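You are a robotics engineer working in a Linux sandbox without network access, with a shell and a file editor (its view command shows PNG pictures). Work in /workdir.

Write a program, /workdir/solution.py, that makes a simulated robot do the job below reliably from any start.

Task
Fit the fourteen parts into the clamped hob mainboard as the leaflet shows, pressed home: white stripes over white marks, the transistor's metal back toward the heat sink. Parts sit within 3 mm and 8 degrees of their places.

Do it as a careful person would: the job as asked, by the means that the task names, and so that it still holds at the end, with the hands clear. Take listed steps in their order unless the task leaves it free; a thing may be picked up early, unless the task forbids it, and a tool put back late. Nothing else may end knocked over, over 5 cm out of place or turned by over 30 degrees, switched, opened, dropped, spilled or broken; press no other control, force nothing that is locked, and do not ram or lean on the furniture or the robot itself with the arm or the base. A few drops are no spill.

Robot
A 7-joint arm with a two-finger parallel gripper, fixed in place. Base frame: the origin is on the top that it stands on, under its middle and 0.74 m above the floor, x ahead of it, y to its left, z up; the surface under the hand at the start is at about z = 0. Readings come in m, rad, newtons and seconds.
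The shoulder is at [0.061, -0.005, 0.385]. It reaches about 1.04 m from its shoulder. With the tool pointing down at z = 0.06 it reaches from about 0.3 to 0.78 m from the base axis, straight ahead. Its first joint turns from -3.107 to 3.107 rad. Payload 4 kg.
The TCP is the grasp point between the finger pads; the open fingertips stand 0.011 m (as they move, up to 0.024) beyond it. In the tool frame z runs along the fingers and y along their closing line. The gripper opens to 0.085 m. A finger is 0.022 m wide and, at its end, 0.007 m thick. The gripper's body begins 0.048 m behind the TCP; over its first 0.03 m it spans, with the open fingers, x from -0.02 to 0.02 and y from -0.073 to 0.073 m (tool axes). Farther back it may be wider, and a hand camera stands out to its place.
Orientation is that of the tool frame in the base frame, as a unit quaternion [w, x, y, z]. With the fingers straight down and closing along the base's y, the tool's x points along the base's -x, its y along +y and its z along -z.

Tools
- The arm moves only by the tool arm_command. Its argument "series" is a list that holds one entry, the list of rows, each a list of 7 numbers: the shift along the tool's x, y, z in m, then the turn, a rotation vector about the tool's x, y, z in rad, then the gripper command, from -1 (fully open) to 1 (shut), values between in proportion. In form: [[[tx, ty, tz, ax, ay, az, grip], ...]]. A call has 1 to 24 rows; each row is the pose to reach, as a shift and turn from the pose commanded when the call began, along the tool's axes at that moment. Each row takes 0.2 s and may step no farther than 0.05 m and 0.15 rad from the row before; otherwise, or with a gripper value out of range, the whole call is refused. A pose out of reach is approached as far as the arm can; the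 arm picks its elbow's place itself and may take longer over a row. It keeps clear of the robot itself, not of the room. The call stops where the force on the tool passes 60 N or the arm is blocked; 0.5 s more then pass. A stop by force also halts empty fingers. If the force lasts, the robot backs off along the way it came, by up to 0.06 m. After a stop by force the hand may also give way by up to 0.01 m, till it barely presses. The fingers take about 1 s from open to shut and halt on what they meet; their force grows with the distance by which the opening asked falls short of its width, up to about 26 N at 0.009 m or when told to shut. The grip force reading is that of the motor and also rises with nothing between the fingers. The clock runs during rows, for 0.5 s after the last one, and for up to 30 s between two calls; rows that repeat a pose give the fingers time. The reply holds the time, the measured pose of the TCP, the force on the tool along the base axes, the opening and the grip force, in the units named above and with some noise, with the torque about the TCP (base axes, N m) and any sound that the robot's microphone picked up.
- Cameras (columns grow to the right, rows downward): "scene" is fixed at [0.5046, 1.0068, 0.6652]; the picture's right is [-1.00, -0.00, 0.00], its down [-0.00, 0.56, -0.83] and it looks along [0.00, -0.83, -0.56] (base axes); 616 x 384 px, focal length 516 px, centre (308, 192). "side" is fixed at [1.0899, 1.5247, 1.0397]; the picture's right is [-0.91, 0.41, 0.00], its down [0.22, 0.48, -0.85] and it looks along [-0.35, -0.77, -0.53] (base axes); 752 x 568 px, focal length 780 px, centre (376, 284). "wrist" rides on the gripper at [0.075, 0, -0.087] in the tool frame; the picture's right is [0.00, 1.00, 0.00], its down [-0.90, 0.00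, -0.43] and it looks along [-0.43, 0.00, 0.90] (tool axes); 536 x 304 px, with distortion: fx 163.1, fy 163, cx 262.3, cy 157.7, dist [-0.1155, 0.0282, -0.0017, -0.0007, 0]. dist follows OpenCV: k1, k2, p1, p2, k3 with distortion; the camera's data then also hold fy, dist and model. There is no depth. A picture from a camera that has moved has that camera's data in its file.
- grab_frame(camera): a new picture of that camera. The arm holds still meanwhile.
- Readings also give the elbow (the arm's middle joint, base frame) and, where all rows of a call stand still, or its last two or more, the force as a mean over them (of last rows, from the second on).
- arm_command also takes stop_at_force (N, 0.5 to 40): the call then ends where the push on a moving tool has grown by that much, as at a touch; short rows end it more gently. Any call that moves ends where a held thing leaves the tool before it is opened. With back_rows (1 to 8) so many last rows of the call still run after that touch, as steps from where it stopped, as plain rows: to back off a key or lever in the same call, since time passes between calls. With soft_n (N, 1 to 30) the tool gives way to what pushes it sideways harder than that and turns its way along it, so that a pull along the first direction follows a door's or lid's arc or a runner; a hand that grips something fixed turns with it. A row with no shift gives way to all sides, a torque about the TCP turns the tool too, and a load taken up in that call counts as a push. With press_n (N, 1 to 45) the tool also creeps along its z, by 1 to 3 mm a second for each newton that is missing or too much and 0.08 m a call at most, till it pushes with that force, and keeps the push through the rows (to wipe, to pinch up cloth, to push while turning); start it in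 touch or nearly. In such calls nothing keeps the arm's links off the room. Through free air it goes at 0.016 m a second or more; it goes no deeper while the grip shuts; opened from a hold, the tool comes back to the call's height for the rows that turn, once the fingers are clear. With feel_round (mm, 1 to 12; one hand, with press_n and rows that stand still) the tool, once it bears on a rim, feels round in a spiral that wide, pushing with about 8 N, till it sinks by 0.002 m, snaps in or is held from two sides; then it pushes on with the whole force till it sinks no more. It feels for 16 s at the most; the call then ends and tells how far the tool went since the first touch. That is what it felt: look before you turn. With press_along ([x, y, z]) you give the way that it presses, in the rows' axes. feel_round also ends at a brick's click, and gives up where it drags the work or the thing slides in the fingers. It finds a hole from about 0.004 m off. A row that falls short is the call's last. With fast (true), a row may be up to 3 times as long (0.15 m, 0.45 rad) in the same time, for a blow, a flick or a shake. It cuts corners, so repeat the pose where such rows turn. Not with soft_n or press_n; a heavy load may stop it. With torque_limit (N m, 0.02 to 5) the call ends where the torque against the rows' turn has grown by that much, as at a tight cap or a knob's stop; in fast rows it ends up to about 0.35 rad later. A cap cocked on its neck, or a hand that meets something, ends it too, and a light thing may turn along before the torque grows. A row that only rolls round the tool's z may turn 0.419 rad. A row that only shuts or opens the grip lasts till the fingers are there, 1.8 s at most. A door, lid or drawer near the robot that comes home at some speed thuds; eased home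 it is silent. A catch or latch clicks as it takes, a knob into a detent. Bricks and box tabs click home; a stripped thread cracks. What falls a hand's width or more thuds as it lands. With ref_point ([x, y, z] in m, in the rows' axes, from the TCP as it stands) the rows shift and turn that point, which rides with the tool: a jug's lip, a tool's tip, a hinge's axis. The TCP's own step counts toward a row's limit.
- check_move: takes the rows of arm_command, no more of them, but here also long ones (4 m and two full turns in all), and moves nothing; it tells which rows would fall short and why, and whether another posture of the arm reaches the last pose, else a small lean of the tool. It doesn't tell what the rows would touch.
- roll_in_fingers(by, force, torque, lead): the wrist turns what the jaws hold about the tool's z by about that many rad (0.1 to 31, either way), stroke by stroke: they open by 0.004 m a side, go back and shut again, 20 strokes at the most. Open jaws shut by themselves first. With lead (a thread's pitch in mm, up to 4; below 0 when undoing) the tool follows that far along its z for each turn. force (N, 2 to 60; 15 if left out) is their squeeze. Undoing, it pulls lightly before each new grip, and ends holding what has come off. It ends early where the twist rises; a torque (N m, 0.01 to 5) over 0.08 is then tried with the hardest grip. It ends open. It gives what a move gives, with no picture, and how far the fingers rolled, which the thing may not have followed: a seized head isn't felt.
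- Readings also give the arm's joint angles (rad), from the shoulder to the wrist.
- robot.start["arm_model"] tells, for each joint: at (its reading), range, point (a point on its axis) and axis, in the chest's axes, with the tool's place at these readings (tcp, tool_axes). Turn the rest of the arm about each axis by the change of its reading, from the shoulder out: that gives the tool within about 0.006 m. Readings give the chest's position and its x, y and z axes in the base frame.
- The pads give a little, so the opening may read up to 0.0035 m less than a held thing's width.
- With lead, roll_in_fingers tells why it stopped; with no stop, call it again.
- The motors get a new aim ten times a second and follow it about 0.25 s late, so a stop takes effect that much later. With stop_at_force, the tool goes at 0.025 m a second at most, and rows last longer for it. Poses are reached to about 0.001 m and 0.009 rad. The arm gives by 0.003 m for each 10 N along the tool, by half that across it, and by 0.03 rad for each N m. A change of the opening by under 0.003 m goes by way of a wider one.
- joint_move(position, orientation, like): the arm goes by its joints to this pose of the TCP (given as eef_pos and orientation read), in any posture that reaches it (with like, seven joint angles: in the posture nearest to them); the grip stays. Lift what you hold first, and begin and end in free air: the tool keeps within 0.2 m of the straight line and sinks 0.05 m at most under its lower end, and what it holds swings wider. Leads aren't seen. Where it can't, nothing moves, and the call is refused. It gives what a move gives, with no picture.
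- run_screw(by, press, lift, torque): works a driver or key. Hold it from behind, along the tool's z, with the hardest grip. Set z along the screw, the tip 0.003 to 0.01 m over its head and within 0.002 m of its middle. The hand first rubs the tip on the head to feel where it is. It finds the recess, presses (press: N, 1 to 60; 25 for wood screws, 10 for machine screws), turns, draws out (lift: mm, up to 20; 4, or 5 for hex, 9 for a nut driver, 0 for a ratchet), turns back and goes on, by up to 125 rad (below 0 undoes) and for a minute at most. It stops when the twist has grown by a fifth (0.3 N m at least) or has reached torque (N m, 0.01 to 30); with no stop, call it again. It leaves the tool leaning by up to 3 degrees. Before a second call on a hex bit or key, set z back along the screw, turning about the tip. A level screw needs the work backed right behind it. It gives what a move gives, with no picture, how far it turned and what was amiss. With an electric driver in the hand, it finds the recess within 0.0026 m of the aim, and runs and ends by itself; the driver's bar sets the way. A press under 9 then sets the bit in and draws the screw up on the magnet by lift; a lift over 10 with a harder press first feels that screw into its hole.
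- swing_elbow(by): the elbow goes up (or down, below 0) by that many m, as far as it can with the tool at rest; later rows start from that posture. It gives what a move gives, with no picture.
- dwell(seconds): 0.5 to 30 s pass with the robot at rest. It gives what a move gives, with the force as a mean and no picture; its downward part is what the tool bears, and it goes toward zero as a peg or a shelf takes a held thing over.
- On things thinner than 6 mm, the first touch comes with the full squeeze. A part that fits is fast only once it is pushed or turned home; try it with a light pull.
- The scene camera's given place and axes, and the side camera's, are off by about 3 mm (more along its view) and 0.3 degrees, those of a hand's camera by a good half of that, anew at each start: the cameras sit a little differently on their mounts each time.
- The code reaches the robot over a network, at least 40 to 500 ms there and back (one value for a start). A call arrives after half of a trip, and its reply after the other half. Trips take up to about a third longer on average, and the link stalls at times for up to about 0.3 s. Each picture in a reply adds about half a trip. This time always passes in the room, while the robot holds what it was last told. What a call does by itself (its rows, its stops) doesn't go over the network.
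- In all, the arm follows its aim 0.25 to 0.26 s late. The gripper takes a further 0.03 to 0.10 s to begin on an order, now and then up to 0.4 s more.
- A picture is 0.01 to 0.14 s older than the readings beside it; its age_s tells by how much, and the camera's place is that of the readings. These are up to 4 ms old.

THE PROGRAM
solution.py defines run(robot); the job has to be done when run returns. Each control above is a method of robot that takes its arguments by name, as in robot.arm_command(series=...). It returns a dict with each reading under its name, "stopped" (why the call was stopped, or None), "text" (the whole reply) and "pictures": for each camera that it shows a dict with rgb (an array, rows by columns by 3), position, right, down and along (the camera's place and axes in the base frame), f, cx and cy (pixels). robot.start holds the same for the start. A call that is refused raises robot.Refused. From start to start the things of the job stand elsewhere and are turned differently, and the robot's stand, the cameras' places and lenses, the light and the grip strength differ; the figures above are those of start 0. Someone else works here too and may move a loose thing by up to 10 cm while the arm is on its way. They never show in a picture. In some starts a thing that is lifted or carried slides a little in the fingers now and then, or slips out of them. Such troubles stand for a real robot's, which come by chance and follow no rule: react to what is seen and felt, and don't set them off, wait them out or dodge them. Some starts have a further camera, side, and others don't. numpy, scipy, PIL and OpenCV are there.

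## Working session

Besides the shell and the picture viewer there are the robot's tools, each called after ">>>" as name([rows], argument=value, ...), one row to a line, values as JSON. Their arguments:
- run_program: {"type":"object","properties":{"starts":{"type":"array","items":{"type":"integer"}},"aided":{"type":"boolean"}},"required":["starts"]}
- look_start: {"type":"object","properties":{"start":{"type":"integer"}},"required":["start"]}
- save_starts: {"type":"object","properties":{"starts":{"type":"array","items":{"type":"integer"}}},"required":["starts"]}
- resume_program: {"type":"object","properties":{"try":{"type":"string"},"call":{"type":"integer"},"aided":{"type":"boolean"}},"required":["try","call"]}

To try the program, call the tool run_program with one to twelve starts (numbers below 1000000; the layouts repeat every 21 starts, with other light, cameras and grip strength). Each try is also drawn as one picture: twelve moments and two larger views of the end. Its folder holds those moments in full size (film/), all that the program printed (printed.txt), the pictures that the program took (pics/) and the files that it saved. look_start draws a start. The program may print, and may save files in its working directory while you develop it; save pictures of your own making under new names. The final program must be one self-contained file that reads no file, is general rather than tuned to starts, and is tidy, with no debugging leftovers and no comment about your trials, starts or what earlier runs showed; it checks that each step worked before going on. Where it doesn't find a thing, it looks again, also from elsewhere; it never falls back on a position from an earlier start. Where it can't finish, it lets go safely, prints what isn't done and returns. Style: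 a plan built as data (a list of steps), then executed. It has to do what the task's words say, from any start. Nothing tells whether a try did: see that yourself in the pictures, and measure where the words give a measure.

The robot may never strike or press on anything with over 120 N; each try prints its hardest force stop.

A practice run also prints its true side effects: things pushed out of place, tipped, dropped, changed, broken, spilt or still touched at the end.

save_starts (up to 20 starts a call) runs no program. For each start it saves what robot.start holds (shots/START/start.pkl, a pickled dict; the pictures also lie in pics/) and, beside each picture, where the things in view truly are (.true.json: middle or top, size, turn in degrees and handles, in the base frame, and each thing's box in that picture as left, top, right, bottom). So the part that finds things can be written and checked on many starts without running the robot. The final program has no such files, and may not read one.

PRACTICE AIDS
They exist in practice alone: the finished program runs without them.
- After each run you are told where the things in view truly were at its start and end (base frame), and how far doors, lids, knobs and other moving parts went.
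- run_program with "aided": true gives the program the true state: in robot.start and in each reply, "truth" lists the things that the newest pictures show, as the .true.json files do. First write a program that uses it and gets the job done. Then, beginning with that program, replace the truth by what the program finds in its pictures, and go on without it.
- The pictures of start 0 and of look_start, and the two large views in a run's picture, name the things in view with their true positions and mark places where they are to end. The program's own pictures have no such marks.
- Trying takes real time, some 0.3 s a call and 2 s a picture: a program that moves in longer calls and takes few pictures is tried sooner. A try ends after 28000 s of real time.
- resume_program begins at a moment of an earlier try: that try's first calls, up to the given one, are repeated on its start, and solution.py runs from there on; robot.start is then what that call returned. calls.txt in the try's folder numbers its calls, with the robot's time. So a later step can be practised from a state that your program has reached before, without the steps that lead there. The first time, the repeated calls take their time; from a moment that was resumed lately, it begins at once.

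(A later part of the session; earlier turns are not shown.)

```bash
cd /workdir && cat src/c_arm.py src/d_world.py
```

```text
# ---------------------------------------------------------------- the arm

STROKE = 0.085
LOOK_OPENING = 0.02
STIFFNESS = 2300
DOWNWARD = np.diag([1.0, -1.0, -1.0])


def fingertip(width):
    """How far the fingertips stand beyond the TCP at this opening."""
    link = 0.05715
    return 0.011 + link * (np.sqrt(1 - (width / 2 / link - 0.1045) ** 2) - 0.769)


def grip_for(opening):
    return float(np.clip(1 - 2 * opening / STROKE, -1, 1))


class Kinematics:
    def __init__(self, start):
        model, chest = start['arm_model'], np.array(start['chest position'])
        self.zero, self.limits = np.array(model['at']), np.array(model['range'])
        self.points = np.array(model['point']) + chest
        self.axes = np.array([unit(axis) for axis in model['axis']])
        self.tool = frame(Rotation.from_matrix(np.array(model['tool_axes']).T).as_matrix(), model['tcp'] + chest)
        self.skew = np.array([np.cross(np.eye(3), axis) for axis in self.axes])
        tool, points, _ = self.forward(np.zeros(7))
        self.shoulder = np.array([*points[0, :2], points[1, 2]])
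        self.upper, self.lower, self.hand = np.diff([*points[[1, 3, 5], 2], tool[2, 3]])

    def forward(self, joints):
        delta = (np.asarray(joints) - self.zero)[:, None, None]
        turns = np.eye(3) + np.sin(delta) * self.skew + (1 - np.cos(delta)) * self.skew @ self.skew
        R, t, points, axes = np.eye(3), np.zeros(3), np.empty((7, 3)), np.empty((7, 3))
        for i in range(7):
            points[i], axes[i] = R @ self.points[i] + t, R @ self.axes[i]
            R = R @ turns[i]
            t = points[i] - R @ self.points[i]
        return frame(R, t) @ self.tool, points, axes

    def margin(self, joints):
        return np.minimum(joints - self.limits[:, 0], self.limits[:, 1] - joints).min(-1)

    def postures(self, T):
        """Postures with the elbow up that put the tool at T, as (ease, joints), the easiest first."""
        reach = T[:3, 3] - self.hand * T[:3, 2] - self.shoulder
        length = np.linalg.norm(reach)
        if not 0.262 < length < self.upper + self.lower - 0.012 or np.hypot(*reach[:2]) < 0.15:
            return []
        ahead = reach / length
        up = unit(Z - ahead * ahead[2])
        cosine = (self.upper ** 2 + length ** 2 - self.lower ** 2) / (2 * self.upper * length)
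        found = []
        for swivel in (0, 0.35, -0.35, 0.7, -0.7):
            arm = cosine * ahead + np.sqrt(1 - cosine ** 2) * turn(swivel * ahead) @ up
            forearm = (reach - self.upper * arm) / self.lower
            j1, j2 = np.arctan2(arm[1], arm[0]), np.arccos(arm[2])
            R = turn(j1 * Z) @ turn(j2 * Y)
            x, y, z = R.T @ forearm
            j3, j4 = -np.arctan2(y, x), np.arccos(np.clip(z, -1, 1))
            W = (R @ turn(-j3 * Z) @ turn(j4 * Y)).T @ T[:3, :3] @ np.diag([-1, -1, 1])
            for side in (1, -1):
                j5, j6 = -np.arctan2(side * W[1, 2], side * W[0, 2]), side * np.arccos(np.clip(W[2, 2], -1, 1))
                j7 = -np.arctan2(side * W[2, 1], -side * W[2, 0])
                joints = np.array([j1, j2, j3, j4, j5, j6, j7])
                room = self.margin(joints)
                if room > 0.08 and abs(j5) < 2.1:
                    found.append((min(room, 0.5) - 0.3 * abs(swivel) - 0.03 * abs(j5), joints))
        return sorted(found, key=lambda item: -item[0])

    def track(self, joints, poses):
        """The posture in which the least joint motion through these poses ends, or None if it meets a limit."""
        for T in poses:
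            for _ in range(6):
                tool, points, axes = self.forward(joints)
                miss = np.r_[T[:3, 3] - tool[:3, 3], 0.3 * cv2.Rodrigues(T[:3, :3] @ tool[:3, :3].T)[0].ravel()]
                if np.linalg.norm(miss) < 2 * MM:
                    break
                jacobian = np.vstack([np.cross(axes, tool[:3, 3] - points).T, 0.3 * axes.T])
                step = jacobian.T @ np.linalg.solve(jacobian @ jacobian.T + 1e-4 * np.eye(6), miss)
                joints = joints + step * min(1, 0.25 / np.abs(step).max())
            if self.margin(joints) < 0.04 or np.linalg.norm(miss) > 5 * MM or points[3, 2] < 0.36:
                return None
        return joints

    def ease(self, T):
        found = self.postures(T)
        return found[0][0] if found else -np.inf

    def bearing(self, T):
        """A pose as azimuth, radius, height, lean and roll about the arm's column."""
        x, y = T[:2, 3] - self.shoulder[:2]
        azimuth = np.arctan2(y, x)
        R = turn(-azimuth * Z) @ T[:3, :3]
        lean = swing(-Z, R[:, 2])
        level = lean.T @ R
        return np.array([azimuth, np.hypot(x, y), T[2, 3], *turn_vector(lean)[:2], np.arctan2(level[1, 0], level[0, 0])])

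    def pose(self, bearing):
        azimuth, radius, height, lean_x, lean_y, roll = bearing
        R = turn(azimuth * Z) @ turn([lean_x, lean_y, 0]) @ turn(roll * Z) @ DOWNWARD
        return frame(R, [*(self.shoulder[:2] + radius * np.array([np.cos(azimuth), np.sin(azimuth)])), height])


class Arm:
    def __init__(self, robot):
        self.robot, self.kinematics, self.grip, self.snapped = robot, Kinematics(robot.start), -1.0, False
        self.read(robot.start)
        self.aim = self.pose

    def read(self, reply):
        w, x, y, z = reply['orientation']
        self.pose = frame(Rotation.from_quat([x, y, z, w]).as_matrix(), reply['eef_pos'])
        self.joints, self.force = np.array(reply['joint angles']), np.array(reply.get('mean force', reply['force']))
        self.width, self.stopped, self.reply = reply['width'], reply['stopped'], reply
        heard = str(reply.get('heard'))
        self.snapped = (self.snapped or 'snap' in heard) and heard.rfind('pop') <= heard.rfind('snap')

    def rows(self, poses, grips):
        steps = [inverse(self.aim) @ T for T in poses]
        return [[*map(float, S[:3, 3]), *map(float, turn_vector(S[:3, :3])), float(g)] for S, g in zip(steps, grips)]

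    def follow(self, poses, grips=None, **options):
        """Run the tool through these poses; tells whether it got to the last one."""
        grips = [self.grip] * len(poses) if grips is None else grips
        for i in range(0, len(poses), 22):
            batch, width = poses[i:i + 22], self.width
            self.read(self.robot.arm_command(series=[self.rows(batch, grips[i:i + 22])], **options))
            self.aim, self.grip = batch[-1], grips[i + len(batch) - 1]
            short = 'out of reach' in self.reply['text']
            if self.stopped or short or 'press_n' in options:
                self.aim = self.pose
            if 'left the tool' in str(self.stopped) and (self.grip < 1 or abs(self.width - width) < 2 * MM):
                k = i + int(np.argmin([np.dot(gap(T, self.pose), (1, 0.2)) for T in batch]))
                onto = self.line(self.aim, poses[k])
                return self.follow(onto + poses[k + 1:], [grips[k]] * len(onto) + grips[k + 1:], **options)
            if self.stopped or short:
                return False
        return True

    def line(self, start, end, step=0.045, angle=0.13):
        distance, turning = gap(start, end)
        count = max(1, int(np.ceil(max(distance / step, turning / angle))))
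        return [between(start, end, (k + 1) / count) for k in range(count)]

    def move(self, T, step=0.045, rest=1, **options):
        return self.follow(self.line(self.aim, T, step) + [T] * rest, **options)

    def open_to(self, width, wait=0):
        self.follow([self.aim] * (1 + wait), [grip_for(width)] * (1 + wait))

    def rest(self):
        """Wait until the tool has caught up with its aim; tells whether it is about there."""
        for _ in range(3):
            before = self.pose
            if gap(before, self.aim)[0] > 1.8 * MM:
                self.follow([self.aim])
            if gap(before, self.pose)[0] < 0.5 * MM:
                break
        away = gap(self.pose, self.aim)[0]
        self.aim = self.pose if away > 2.5 * MM else self.aim
        return away < 0.015

    def rise(self, height):
        """Go straight up, also past a stop."""
        goal = shifted(self.aim, Z * height)
        if height > 0 and not self.move(goal, step=0.008 if height < 0.07 else 0.03, rest=0):
            self.move(shifted(self.aim, Z * max(goal[2, 3] - self.aim[2, 3], 0)), step=0.008, rest=0)

    def ease_off(self, push=0.0):
        """Give way to the forces on the tool, but for this push downward."""
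        for _ in range(4):
            excess = self.force - push * Z
            if np.abs(excess).max() < 0.9:
                break
            self.move(shifted(self.aim, excess * (np.abs(excess) > 0.7) / STIFFNESS), rest=2)

    def press(self, force, rows=7, shift=0 * Z, **options):
        """Push straight down, moving sideways by this shift; tells whether something has snapped home."""
        self.follow([shifted(self.aim, shift)] * rows, press_n=force, press_along=(-self.aim[2, :3]).tolist(), **options)
        return self.snapped

    def miss(self, T, point):
        return apply(T, point) - apply(self.pose, point)

    def steer(self, T, point, **options):
        """Move so that this point of the tool comes to where it is at T; a slight turn is left as it is."""
        twist = turn_vector(T[:3, :3] @ self.pose[:3, :3].T)
        aim = turned(self.aim, twist * (np.linalg.norm(twist) > 0.016), apply(self.aim, point))
        return self.move(shifted(aim, self.miss(T, point)), **options)

    def jump(self, T, joints):
        x, y, z, w = map(float, Rotation.from_matrix(T[:3, :3]).as_quat())
        try:
            self.read(self.robot.joint_move(position=T[:3, 3].tolist(), orientation=[w, x, y, z], like=joints.tolist()))
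        except self.robot.Refused:
            return False
        self.aim = self.pose
        return not self.stopped

# ---------------------------------------------------------------- keeping clear, and choosing grips

PAD = 22 * MM
HAND = np.vstack([box_skin((-20, -38, -100), (20, 38, -48), 13), tube_skin(39, (-100, -120, -140)),
                  tube_skin(48, np.arange(-160, -350, -30)), box_skin((-56, -19, -124), (-33, 19, -83), 13),
                  box_skin((40, -46, -173), (83, 46, -144), 23),
                  [(x, y, z) for x, z in ((62, -93), (74, -88), (86, -83), (98, -107), (74, -118), (50, -110))
                   for y in (-14, 0, 14)]]) * MM
FINGER = np.vstack([lattice(np.linspace(-11, 11, 7), (0, 3.3, 6.7), (0, -4, -9, -16, -26, -37)),
                    lattice((-7.5, 0, 7.5), (10, 13.7), (-6.5, -12, -18, -25, -32)),
                    [(x, y, z) for x in (-17, -6, 6, 17) for y, z in ((8, -39), (17, -39), (24, -43), (31, -48),
                                                                     (36, -56), (36, -70), (36, -85))]]) * MM


def finger_points(width):
    points = FINGER + [0, width / 2, fingertip(width)]
    return np.vstack([points, points * [1, -1, 1]])


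class Obstacles:
    """The table and a set of boxes, each given as its pose and half size."""

    def __init__(self, boxes):
        self.table = 0.0
        self.back = np.array([inverse(T) for T, _ in boxes]).reshape(-1, 4, 4)
        self.half = np.array([half for _, half in boxes]).reshape(-1, 3)

    def distances(self, points, which=slice(None)):
        back = self.back[which]
        over = np.abs(points @ back[:, :3, :3].transpose(0, 2, 1) + back[:, None, :3, 3]) - self.half[which, None]
        return np.sqrt((np.maximum(over, 0) ** 2).sum(-1)) + np.minimum(over.max(-1), 0)

    def clearance(self, points, enough=0.03, tall_factor=1):
        """How far these points are from everything; the distances from tall things count so many times."""
        middle = (points.min(0) + points.max(0)) / 2
        near = self.distances(middle[None])[:, 0] < np.linalg.norm(points.max(0) - middle) + enough
        distances = self.distances(points, near).min(1) * np.where(self.half[near, 2] > 0.1, tall_factor, 1)
        return min(enough, points[:, 2].min() - self.table, distances.min(initial=1))

    def shortfall(self, T, widths, fingers, body):
        """By how much the hand at T lacks these clearances at these openings; at most zero if it is clear."""
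        lack = fingers - self.clearance(apply(T, np.vstack([finger_points(w) for w in widths])), fingers + 0.01)
        return max(lack, body - self.clearance(apply(T, HAND), body + 0.01))

    def above(self, T, points, margin):
        """The pose raised until these points of the tool have this much room."""
        while T[2, 3] < 0.5 and (lack := margin - self.clearance(apply(T, points), margin + 0.01, 2)) > 0:
            T = shifted(T, Z * max(lack, 2 * MM))
        return T


@dataclass
class Grip:
    """The tool's pose in the part's frame."""
    hand: np.ndarray
    width: float
    hold: float


def contact_patch(part, axis):
    """Points of the part's middle section that pads closing along this axis would bear on, and the width there."""
    x, y, z = (np.linspace(-s / 2, s / 2, int(s / (1.3 * MM)) + 2) for s in part.size)
    line = np.linspace(-0.7, 0.7, 2) * MM
    if part.shape == 'can' and abs(axis[2]) < 0.5:
        return part.middle + lattice(line, z) @ np.stack([np.cross(Z, axis), Z]), part.size[0]
    if part.shape == 'rod':
        return part.middle + lattice(line, x) @ np.stack([np.cross(X, axis), X]), part.size[1]
    along = np.argmax(np.abs(axis))
    points = lattice(*[[0] if i == along else values for i, values in enumerate((x, y, z))])
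    if part.shape == 'ring' and along == 0:
        points = lattice([0], y, (part.size[2] - part.size[0]) / 2 + np.linspace(-2, 2, 4) * MM)
    if along == 2:
        return part.middle - Z * PIN / 2 + points, part.size[2] + PIN
    return part.middle + points, part.size[along]


def closing_axes(part, pose):
    """Directions in the part's frame along which the fingers may close, as it lies."""
    up = pose[2, :3]
    if part.shape == 'rod':
        return [unit(np.cross(X, up))]
    if part.shape == 'can' and abs(up[2]) < 0.95:
        return [unit(np.cross(Z, up))] + [Z] * int(abs(up[2]) < 0.3)
    if part.shape == 'can':
        return [turn(angle * Z) @ X for angle in np.arange(0, 180, 30) * DEG]
    return [axis for axis in (X, Y, Z) if abs(axis @ up) < 0.62]


def best_grip(part, axes, places, least):
    """The firmest grip with these tool axes that is clear at each place (pose, obstacles, play, clearance)."""
    patch, width = contact_patch(part, axes[:, 1])
    flat, across = (patch - part.middle) @ axes[:, [0, 2]], (patch[0] - part.middle) @ axes[:, 1]
    step = 1.0 * MM
    span = np.abs(flat[:, 0]).max() + 8 * MM
    tips = lattice(np.arange(-int(span / step), int(span / step) + 1) * step,
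                   np.arange(flat[:, 1].min() + 2 * MM, min(flat[:, 1].max() + 6 * MM, flat[:, 1].min() + 0.03), step))
    inside = np.minimum(PAD / 2 - np.abs(flat[:, 0] - tips[:, :1]), tips[:, 1:] - flat[:, 1])
    cover = np.clip(inside / (2 * MM), 0, 1)
    weight = cover.sum(1) + 1e-9
    centre = cover @ flat / weight[:, None]
    spread = np.sqrt(np.maximum(cover @ (flat ** 2).sum(1) / weight - (centre ** 2).sum(1), 0))
    lever = np.linalg.norm((centre @ axes[:, [0, 2]].T)[:, :2], axis=1)
    hold = 5 * np.tanh(spread / (5 * MM)) - 0.12 * lever / MM - 0.03 * np.abs(centre[:, 0] - tips[:, 0]) / MM
    hold -= 0.02 * (tips[:, 1] - flat[:, 1].min()) / MM
    hold[spread < least] = -np.inf
    while np.isfinite(hold.max()):
        i = np.argmax(hold)
        hand = frame(axes, part.middle + axes @ [tips[i, 0], across, tips[i, 1] - fingertip(width)])
        for pose, obstacles, play, clear in places:
            lack = obstacles.shortfall(pose @ hand, (width, min(width + 2 * play, STROKE)), clear, clear + 4 * MM)
            if lack > 0:
                hold[np.linalg.norm(tips - tips[i], axis=1) < max(lack, step / 2)] = -np.inf
                break
        else:
            return Grip(hand, width, hold[i])
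    return None


def tool_axes(part, pose, tilts):
    """Tool axes in the part's frame for each way to close on it, with the fingers tilted by these angles."""
    for axis in closing_axes(part, pose):
        down = unit(axis * (axis @ pose[2, :3]) - pose[2, :3])
        for y, tilt in itertools.product((axis, -axis), tilts):
            z = turn(tilt * DEG * y) @ down
            yield np.stack([np.cross(y, z), y, z], 1), tilt
```

```bash
cd /workdir && cat src/e_board.py src/f_sight.py
```

```text
# ---------------------------------------------------------------- pictures and the board

TABLE_GREEN = np.array([78, 116, 100], np.float32)
PAINTS = {  # colour beside that green, and the spreads of hue and of brightness
    'black': ((27, 27, 26), 0.045, 0.7), 'grey': ((80, 83, 84), 0.02, 0.55), 'white': ((135, 137, 130), 0.02, 0.55),
    'metal': ((80, 83, 77), 0.035, 0.6), 'brown': ((31, 24, 22), 0.04, 0.6), 'yellow': ((144, 123, 30), 0.05, 0.5),
    'copper': ((88, 60, 20), 0.09, 0.5), 'red': ((105, 35, 29), 0.08, 0.5), 'green': ((24, 62, 31), 0.07, 0.5),
    'brass': ((85, 68, 31), 0.07, 0.5), 'purple': ((68, 41, 94), 0.05, 0.5), 'blue': ((32, 54, 110), 0.06, 0.5),
}
BACKDROPS = {
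    'table': ((60, 89, 76), 0.012, 0.55), 'pink': ((135, 92, 102), 0.02, 0.45), 'orange': ((142, 104, 42), 0.04, 0.4),
    'slate': ((52, 54, 55), 0.025, 0.6), 'shade': ((44, 34, 36), 0.035, 0.6),
}
STRAY = 0.15


def likeness(colours, paint):
    """How much likelier these colours are under this paint than any colour is; STRAY stands for all that it misses."""
    if paint not in PAINTS | BACKDROPS:
        return np.ones(colours.shape[:-1], np.float32)
    colour, hue, brightness = (PAINTS | BACKDROPS)[paint]
    level = np.maximum(colours @ unit(colour).astype(np.float32), 1)
    spread = hue + 1.2 / level
    misfit = ((colours ** 2).sum(-1) / level ** 2 - 1) / spread ** 2 + (np.log(level / np.linalg.norm(colour)) / brightness) ** 2
    return STRAY + 0.15 / (spread ** 2 * brightness) / (1 + np.maximum(misfit, 0) / 5) ** 4


def contrast(likely, otherwise):
    return np.tanh(0.3 * np.log(likely / otherwise))


def purities(colours, behind):
    """For each paint, how far these colours may be taken for it rather than for another paint or the backdrop."""
    likely = {paint: likeness(colours, paint) for paint in PAINTS}
    best = np.maximum(np.max(list(likely.values()), 0) / 4, behind)
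    return {paint: np.maximum(value - behind, 0) / (value + best) for paint, value in likely.items()}


def white_balance(rgb):
    """The gains that bring the table in this picture to its standard green."""
    pixels = rgb.reshape(-1, 3).astype(np.float32)
    red, green, blue = pixels.T
    greenish = (green > 1.25 * red) & (green < 2 * red) & (green > 0.95 * blue) & (green < 1.5 * blue) & (green > 45)
    return TABLE_GREEN / np.median(pixels[greenish], 0) if greenish.sum() > 2000 else np.ones(3, np.float32)


@functools.lru_cache
def pixel_rays(shape, focal, centre, distortion):
    pixels = np.stack(np.meshgrid(np.arange(shape[1]), np.arange(shape[0])), -1).astype(float)
    matrix = np.array([[focal[0], 0, centre[0]], [0, focal[1], centre[1]], [0, 0, 1]])
    flat = cv2.undistortPointsIter(pixels.reshape(-1, 1, 2), matrix, np.array(distortion), None, None, (1, 30, 0))
    rays = np.dstack([flat.reshape(*shape, 2), np.ones(shape)])
    return (rays / np.linalg.norm(rays, axis=-1, keepdims=True)).astype(np.float32)


class Picture:
    def __init__(self, data, gains, hand=None):
        self.rgb, self.hand = (data['rgb'] * gains).astype(np.float32), [hand] if hand else []
        axes = Rotation.from_matrix(np.stack([data['right'], data['down'], data['along']], 1)).as_matrix()
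        self.given = self.pose = frame(axes, data['position'])
        self.focal, self.centre = (data['f'], data.get('fy', data['f'])), (data['cx'], data['cy'])
        self.distortion = tuple(map(float, data.get('dist', np.zeros(5))))
        self.rays = pixel_rays(self.rgb.shape[:2], self.focal, self.centre, self.distortion)

    def mounted(self, mount):
        """Correct the camera's given place by a shift and a turn in its own axes."""
        self.pose = self.given @ frame(turn(mount[3:]), mount[:3])
        return self

    def pixels(self, x, y, z):
        """The columns and rows of points given in the camera's axes."""
        ahead = (z > 0) & (x * x + y * y < 7 * z * z)
        x, y = (value / np.where(ahead, z, np.inf) for value in (x, y))
        k1, k2, p1, p2, k3 = self.distortion
        r2 = x * x + y * y
        gain = 1 + r2 * (k1 + r2 * (k2 + r2 * k3)) + 2 * (p1 * y + p2 * x)
        return (np.where(ahead, (x * gain + p2 * r2) * self.focal[0] + self.centre[0], -100),
                (y * gain + p1 * r2) * self.focal[1] + self.centre[1])

    def project(self, points):
        return np.stack(self.pixels(*np.moveaxis(apply(inverse(self.pose), points), -1, 0)), -1)

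    def sample(self, points, image=None):
        """The picture's values at a grid of points in the room; not a number where it doesn't show them."""
        pixels = self.project(points).astype(np.float32)
        values = cv2.remap(self.rgb if image is None else image.astype(np.float32), pixels, None, cv2.INTER_LINEAR)
        values[((pixels < 2) | (pixels > np.array(self.rgb.shape[1::-1]) - 3)).any(-1)] = np.nan
        return values

    def render(self, things, window=np.s_[:, :]):
        """The depths and the paints that these things and the hand would show."""
        eye, rays = self.pose[:3, 3], self.rays[window] @ self.pose[:3, :3].T.astype(np.float32)
        shape, rays = rays.shape[:2], rays.reshape(-1, 3)
        depth, paints = np.full(len(rays), 9, np.float32), np.full(len(rays), 'any', 'U6')
        for thing in [*things, *self.hand]:
            toward = apply(thing.pose, thing.centre) - eye
            reach = toward @ toward - thing.radius ** 2
            near = np.flatnonzero(rays @ toward > (np.sqrt(reach) if reach > 0 else -np.inf))
            if len(near):
                hits = thing.cast(apply(inverse(thing.pose), eye), rays[near] @ thing.pose[:3, :3])
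                first = hits.min(0) < depth[near]
                depth[near[first]] = hits.min(0)[first]
                paints[near[first]] = np.array([solid.paint for solid in thing.solids])[hits[:, first].argmin(0)]
        return depth.reshape(shape), paints.reshape(shape)


class Sheet:
    """A grid of cells on the x-y plane of a frame, centred on its origin."""

    def __init__(self, pose, size, cell):
        self.pose, self.cell = pose, cell
        self.count = np.round(np.array(size) / cell).astype(int)
        self.points = self.place(np.stack(np.meshgrid(*map(np.arange, self.count)), -1))

    def local(self, cells):
        return (np.asarray(cells) - (self.count - 1) / 2) * self.cell

    def place(self, cells):
        return self.local(cells) @ self.pose[:3, :2].T + self.pose[:3, 3]

    def cells(self, local):
        return np.asarray(local)[..., :2] / self.cell + (self.count - 1) / 2

    def peaks(self, votes, apart, count):
        """The highest votes and their cells, this far apart."""
        votes, found = votes.copy(), []
        for _ in range(count):
            _, vote, _, cell = cv2.minMaxLoc(votes)
            found.append((vote, cell))
            cv2.circle(votes, cell, int(apart / self.cell), -1, -1)
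        return found

    def rectangles(self, evidence, size, rim, yaws, count=1):
        """Rectangles of this size with the most evidence inside and the least on a rim round them: (vote, pose)."""
        votes, half = [], np.array(size) / 2
        reach = int((np.linalg.norm(half) + rim) / self.cell)
        grid = np.stack(np.meshgrid(*[np.arange(-reach, reach + 1) * self.cell] * 2), -1)
        for yaw in yaws:
            beyond = (np.abs(grid @ turn(yaw * Z)[:2, :2]) - half).max(-1)
            kernel = np.clip(-2 * beyond / self.cell, -1, 1) * (beyond < rim) * np.where(beyond < -rim, 0.3, 1)
            kernel = (kernel / np.abs(kernel).sum()).astype(np.float32)
            votes.append(cv2.filter2D(evidence.astype(np.float32), -1, kernel, borderType=cv2.BORDER_CONSTANT))
        best = np.argmax(votes, 0)
        return [(vote, frame(self.pose[:3, :3] @ turn(yaws[best[y, x]] * Z), self.place((x, y))))
                for vote, (x, y) in self.peaks(np.max(votes, 0), min(size), count)]


def find_rectangles(evidence, around, span, size, count=1, yaws=np.arange(-90, 90, 5) * DEG):
    """Seek rectangles in the plane of a frame, roughly and then finely; the best come first."""
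    sheet, found = Sheet(around, span, 5 * MM), []
    for _, pose in sheet.rectangles(evidence(sheet.points), size, 15 * MM, yaws, count):
        close = Sheet(pose, np.add(size, 0.06), MM)
        found += close.rectangles(evidence(close.points), size, 6 * MM, np.arange(-4, 4.1, 0.5) * DEG)
    return sorted(found, key=lambda item: -item[0])


def boards_in(picture, around, span):
    """Orange rectangles of the board's size, as (vote, pose), turned so that the white marks are in front."""
    def orange(points):
        red, green, blue = np.moveaxis(picture.sample(points), -1, 0)
        return np.where((red > green) & (green > 1.4 * blue) & (red > 45), 1, np.where(np.isnan(red), 0, -1))

    found = []
    for vote, pose in find_rectangles(orange, frame(at=(*around[:2], BOARD_TOP)), (span, span), BOARD_SIZE, 3):
        blue = np.nan_to_num(picture.sample(Sheet(pose, (0.216, 0.132), MM).points)[..., 2])
        backwards = blue[14:34, 130:172].mean() < blue[::-1, ::-1][14:34, 130:172].mean()
        found.append((vote, pose @ frame(turn(np.pi * backwards * Z))))
    return found


def holes_in(picture, board, holes, loose):
    """The numbers and pixels of the board's holes that this picture shows."""
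    sheet = Sheet(board, (0.24, 0.13), 0.25 * MM)
    red = np.nan_to_num(picture.sample(sheet.points)[..., 0])
    usable = cv2.blur((red > 0.3 * np.percentile(red, 80)).astype(np.float32), (33, 33)) > 0.9
    level = np.log(np.maximum(red, 5))
    spots = (cv2.GaussianBlur(level, (0, 0), 1.6) - cv2.GaussianBlur(level, (0, 0), 4.8)) * usable
    reach, best = 32 if loose else 6, (np.inf, None)
    for scale, yaw in lattice(np.linspace(0.95, 1.05, 13), np.linspace(-0.03, 0.03, 9)) if loose else [(1, 0)]:
        cells = sheet.cells(scale * holes @ turn(yaw * Z).T).round().astype(int)
        votes = sum(spots[y - reach:y + reach + 1, x - reach:x + reach + 1] for x, y in cells)
        if votes.min() < best[0]:
            best = votes.min(), cells + np.unravel_index(votes.argmin(), votes.shape)[::-1] - reach
    numbers, pixels = [], []
    offsets = np.stack(np.meshgrid(np.arange(-5, 6), np.arange(-5, 6)), -1)
    for number, (x, y) in enumerate(best[1]):
        window = spots[y - 5:y + 6, x - 5:x + 6]
        dx, dy = offsets.reshape(-1, 2)[window.argmin()]
        x, y = x + dx, y + dy
        if max(abs(dx), abs(dy)) < 5 and window.min() < -0.025 and usable[y - 8:y + 9, x - 8:x + 9].all():
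            weight = np.maximum(window.min() / 2 - spots[y - 5:y + 6, x - 5:x + 6], 0)
            numbers.append(number)
            pixels.append(picture.project(sheet.place((x, y) + np.tensordot(weight, offsets, 2) / weight.sum())))
    return np.array(numbers, int), np.reshape(pixels, (-1, 2))


def calibrate(pictures, board, holes):
    """The board's pose, the hand camera's mounting error, and the share of the holes that agree with them."""
    def unpack(values):
        return frame(turn(values[2] * Z), (*values[:2], BOARD_TOP)), values[3:]

    def residuals(values):
        pose, mount = unpack(values)
        misses = [(picture.mounted(mount).project(apply(pose, holes[numbers])) - pixels).ravel()
                  for picture, (numbers, pixels) in zip(pictures, seen)]
        return np.concatenate([mount / [0.01, 0.01, 0.02, 0.015, 0.015, 0.015], *misses])

    values = np.r_[board[:2, 3], np.arctan2(board[1, 0], board[0, 0]), np.zeros(6)]
    for loose in (True, True, False):
        board, mount = unpack(values)
        seen = [holes_in(picture.mounted(mount), board, holes, loose) for picture in pictures]
        values = least_squares(residuals, values, loss='soft_l1', f_scale=0.3, x_scale='jac').x
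    misses = np.linalg.norm(residuals(values)[6:].reshape(-1, 2), axis=1)
    return *unpack(values), (misses < 0.7).sum() / (len(holes) * len(pictures))



# ---------------------------------------------------------------- finding a part's pose in pictures

def backdrop(colours, paints):
    """The likeness of these colours to the paints that are expected there or close by."""
    likely = np.zeros(paints.shape, np.float32)
    for paint in np.unique(paints):
        near = cv2.dilate((paints == paint).astype(np.uint8), np.ones((4, 4)))
        likely = np.maximum(likely, near * likeness(colours, paint) * (8 if paint in ('any', 'mirror') else 1))
    return likely + 2 * STRAY


class View:
    """What one picture says about a part near a place: for each of its paints, how much each pixel speaks for it."""

    def __init__(self, picture, part, place, others):
        self.picture, self.part, self.eye = picture, part, picture.pose[:3, 3]
        ball = picture.project(place + (part.radius + 15 * MM) * 0.85 * lattice(*[(-1, 0, 1)] * 3))
        self.low = np.maximum(ball[ball[:, 0] > -100].min(0).astype(int), 0)
        high = ball.max(0).astype(int)
        self.window = np.s_[self.low[1]:high[1], self.low[0]:high[0]]
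        self.depth, paints = picture.render(others, self.window)
        colours = picture.rgb[self.window]
        behind = backdrop(colours, paints)
        self.purity, self.strange = purities(colours, behind), 1 / (1 + (behind / 1.5) ** 2)
        level = np.log(colours + 25)
        glint = cv2.morphologyEx(level.min(-1), cv2.MORPH_TOPHAT, cv2.getStructuringElement(cv2.MORPH_ELLIPSE, (7, 7)))
        glint = np.tanh((glint - 0.1) / 0.2)
        slope = np.sqrt(sum((np.gradient(level, axis=axis) ** 2).mean(-1) for axis in (0, 1)))
        edge = np.log(0.3 + slope / 0.06)
        marks = {'pin': 5 * glint, 'ridge': 3 * glint, 'edge': edge, 'print': 1 + edge, 'any': 0 * edge,
                 'mirror': np.maximum(contrast(likeness(colours, 'metal'), behind + 3 * likeness(colours, 'black')), 0)}
        layers = [marks[paint] if paint in marks else contrast(likeness(colours, paint), behind) for paint in part.paints]
        self.height = len(colours) + 2
        self.evidence = np.vstack([np.pad(layer, ((0, 2), (0, 0))) for layer in layers]).astype(np.float32)

    def shown(self, pose, surface):
        """The patches of the part's surface that it doesn't hide itself."""
        eye = apply(inverse(pose), self.eye).astype(np.float32)
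        points, areas, paints = surface
        facing = np.flatnonzero(((eye - points) * areas).sum(1) > -0.1 * np.linalg.norm(eye) * np.linalg.norm(areas, axis=1))
        rays = points[facing] + 0.03 * MM * areas[facing] / np.linalg.norm(areas[facing], axis=1, keepdims=True) - eye
        hits = self.part.cast(eye, rays).min(0)
        keep = facing[(hits > 0.999) | ((rays * areas[facing]).sum(1) > 0)]
        return points[keep].T, areas[keep].T, paints[keep]

    def tally(self, poses, shown):
        """For each pose and patch: the evidence at its pixel, and how many pixels it covers in plain sight."""
        points, areas, paints = shown
        local = (inverse(self.picture.pose) @ poses).astype(np.float32)
        x, y, z = np.moveaxis(local[:, :3, :3] @ points + local[:, :3, 3:], 1, 0)
        eyes = -np.einsum('kij,ki->kj', local[:, :3, :3], local[:, :3, 3])
        distance = np.sqrt(x * x + y * y + z * z)
        cover = np.maximum(eyes @ areas - (points * areas).sum(0), 0) / distance ** 3 * self.picture.focal[0] ** 2
        columns, rows = (np.float32(value - low) for value, low in zip(self.picture.pixels(x, y, z), self.low))
        cover *= cv2.remap(self.depth, columns, rows, cv2.INTER_NEAREST) > distance - 2 * MM
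        return cv2.remap(self.evidence, columns, rows + np.float32(paints * self.height), cv2.INTER_LINEAR), cover

    def agreement(self, pose):
        """The pixels that bear out the part at this pose, and those that it would cover or leave unexplained round it."""
        depth, paints = self.picture.render([Thing(self.part.solids, pose)], self.window)
        covered = depth < self.depth
        core = covered & np.isin(paints, list(PAINTS))
        scale = self.picture.focal[0] / np.linalg.norm(self.eye - apply(pose, self.part.middle))
        away = cv2.distanceTransform(np.uint8(~covered), cv2.DIST_L2, 3)
        borne = sum(self.purity[paint][core & (paints == paint)].sum() for paint in np.unique(paints[core]))
        shine = self.purity['metal'][covered & (paints == 'mirror')].sum()
        return borne + shine, shine + core.sum() + self.strange[(away > 1.5) & (away < 1.5 + 7 * MM * scale)].sum() + 15


def views_of(part, place, pictures, others, count):
    """Views from those pictures that show the place best."""
    def blur(picture):
        pixel = picture.project(place)
        if not (12 < pixel[0] < picture.rgb.shape[1] - 12 and 12 < pixel[1] < picture.rgb.shape[0] - 12):
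            return np.inf
        x, y = pixel.astype(int)
        distance = np.linalg.norm(picture.pose[:3, 3] - place)
        depth = picture.render(others, np.s_[y - 4:y + 5:2, x - 4:x + 5:2])[0]
        return distance / picture.focal[0] if (depth > distance - 0.012).mean() > 0.5 else np.inf

    ranked = sorted(((blur(picture), i) for i, picture in enumerate(pictures)))
    return [View(pictures[i], part, place, others) for size, i in ranked[:count] if size < min(3 * ranked[0][0], 4 * MM)]


def resting(part, turns, places, level):
    """The part turned in these ways, with its middle over these places and its lowest point on this level."""
    poses = np.tile(np.eye(4), (len(turns), 1, 1))
    poses[:, :3, :3] = turns
    poses[:, :2, 3] = (places - turns @ part.middle)[:, :2]
    poses[:, 2, 3] = level - (turns[:, 2] @ part.hull.T).min(1)
    return poses


def climb(part, pose, views, surface, free, strides):
    """Improve the pose on its level, tilting it or not; gives its score and the pose."""
    def scores(steps):
        spins, rolls = (Rotation.from_rotvec(way / part.radius).as_matrix() for way in (steps[:, 3:6], steps[:, 6:] * 3 * Z))
        poses = resting(part, spins @ pose[:3, :3] @ rolls, apply(pose, part.middle) + steps[:, :3], level)
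        return poses, sum(np.einsum('kn,kn->k', *view.tally(poses, patches)) for view, patches in zip(views, shown))

    level = apply(pose, part.hull)[:, 2].min()
    for number, stride in enumerate(strides):
        if number % 4 == 0 or number == len(strides) - 1:
            shown = [view.shown(pose, surface) for view in views]
        axes = np.eye(7)[[0, 1, 5] + [3, 4] * free + [6] * bool(part.shape == 'can' and abs(pose[2, 2]) < 0.9)] * stride * MM
        _, (here, *around) = scores(np.vstack([0 * axes[:1], axes, -axes]))
        ahead, back = np.reshape(around, (2, -1))
        best = np.clip((ahead - back) / 2 / np.maximum(2 * here - ahead - back, np.abs(ahead - back).max() / 3 + 1e-6), -1.5, 1.5)
        poses, values = scores(np.outer((0, 0.5, 1, 2), best @ axes))
        pose = poses[values.argmax()]
    return values.max(), pose


def difference(part, A, B):
    """The angle between two poses, but for turns that leave the part as it was."""
    if part.shape == 'rod':
        return np.arccos(min(abs(A[:3, 0] @ B[:3, 0]), 1))
    relative = A[:3, :3].T @ B[:3, :3]
    return min(np.arccos(np.clip((np.trace(turn(angle * DEG * Z) @ relative) - 1) / 2, -1, 1)) for angle in part.turns)


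def lean_of(part, pose):
    """By how much the pose is off the nearest way of lying on a level surface."""
    up = pose[2, :3]
    if part.shape == 'rod':
        return np.arcsin(min(abs(up[0]), 1))
    if part.shape == 'can':
        return min(abs(np.arccos(np.clip(up[2], -1, 1)) - np.arccos(rest[2])) for rest in part.rests)
    return np.arccos(min(1, max(turn(angle * DEG * Z) @ rest @ up for rest in part.rests for angle in part.turns)))


def distinct(part, found, count, angle=25 * DEG):
    """The best of these (score, pose, free) that differ from one another."""
    kept = []
    for item in sorted(found, key=lambda item: -item[0]):
        if len(kept) < count and all(difference(part, item[1], other[1]) > angle or item[2] != other[2] for other in kept):
            kept.append(item)
    return kept


def seeds(part, place, levels, leaning):
    """Ways in which the part may rest or lean near the place, as (pose, free)."""
    found = []
    for level, up in itertools.product(levels, part.rests):
        span = 180 if part.shape == 'rod' or abs(up[2]) > 0.99 and 180 in part.turns else 360
        turns = np.array([turn(yaw * DEG * Z) @ swing(up, Z) for yaw in range(0, span, 30)])
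        for sunk in (0, PIN) if up[2] > 0.99 and level > PIN and len(part.pins) else (0,):
            found += [(pose, False) for pose in resting(part, turns, place, level - sunk)]
    turns = Rotation.random(150, random_state=0).as_matrix()
    return found + [(pose, True) for pose in resting(part, turns, place, min(levels)) if leaning]


def fit_of(pose, views):
    """From 0 to about 0.7: how well the part at this pose accounts for what the views show."""
    borne, claimed = np.sum([view.agreement(pose) for view in views], 0)
    return borne / claimed


@dataclass
class Estimate:
    pose: np.ndarray
    fit: float
    match: float
    lead: float
    leaning: bool

    @property
    def merit(self):
        return self.fit * (self.match + 0.3)


def estimate(part, place, views, levels, obstacles, thorough=True):
    """The pose that explains the views best, the share of it that matches, and its lead over other poses."""
    def room(pose):
        return obstacles.distances(apply(pose, part.skin[part.skin[:, 2] >= 0])).min(initial=1) / MM

    def improve(items, surface, strides, count):
        better = []
        for _, pose, free in items:
            score, pose = climb(part, pose, views, surface, free, strides)
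            doubt = 0.02 * max(-room(pose) - 2.5, 0) + free * (0.04 + min(0.03 * max(room(pose) - 2, 0), 0.15))
            doubt += 0.15 * (pose[2, 2] < -0.9 and part.size[1] < 6 * MM)
            if not free or lean_of(part, pose) > 6 * DEG:
                better.append((score - doubt * abs(score), pose, free))
        return distinct(part, better, count)

    starts = seeds(part, place, levels, thorough and obstacles.distances(place[None]).min() < part.radius + 8 * MM)
    found = sorted(((*climb(part, pose, views[:3], part.coarse, False, (3,)), free) for pose, free in starts), key=lambda item: -item[0])
    level, leaning = (distinct(part, [item for item in found if item[2] == free], count, 15 * DEG)
                      for free, count in ((False, 30 if thorough else 8), (True, 14)))
    known = [(0, part.pose, bool(lean_of(part, part.pose) > 6 * DEG))] if thorough and part.pose is not None else []
    found = improve(level + leaning + [item for item in known if item[2]], part.coarse, (3, 2, 2, 1), 12 if thorough else 2)
    hops = [(0, pose @ frame(at=X * way * part.size[0] / 12), free) for _, pose, free in found[:2] for way in (-1, 1)]
    found = improve(found + hops * ('ridge' in part.paints), part.fine, (1.5, 1, 1, 0.5, 0.5), 6)
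    if thorough:
        found = improve(found + [(0, pose, True) for _, pose, free in found[:2] if not free], part.fine, (1, 1, 0.7, 0.5, 0.3, 0.3), 8)
    score, pose, free = found[0]
    cover = sum(view.tally(pose[None], view.shown(pose, part.fine))[1].sum() for view in views)
    rival = max([other[0] for other in found if difference(part, pose, other[1]) > 25 * DEG], default=0)
    return Estimate(pose, fit_of(pose, views) / max(-room(pose) / 5, 1), score / (cover + 1), (score - rival) / (cover + 1), free)
```

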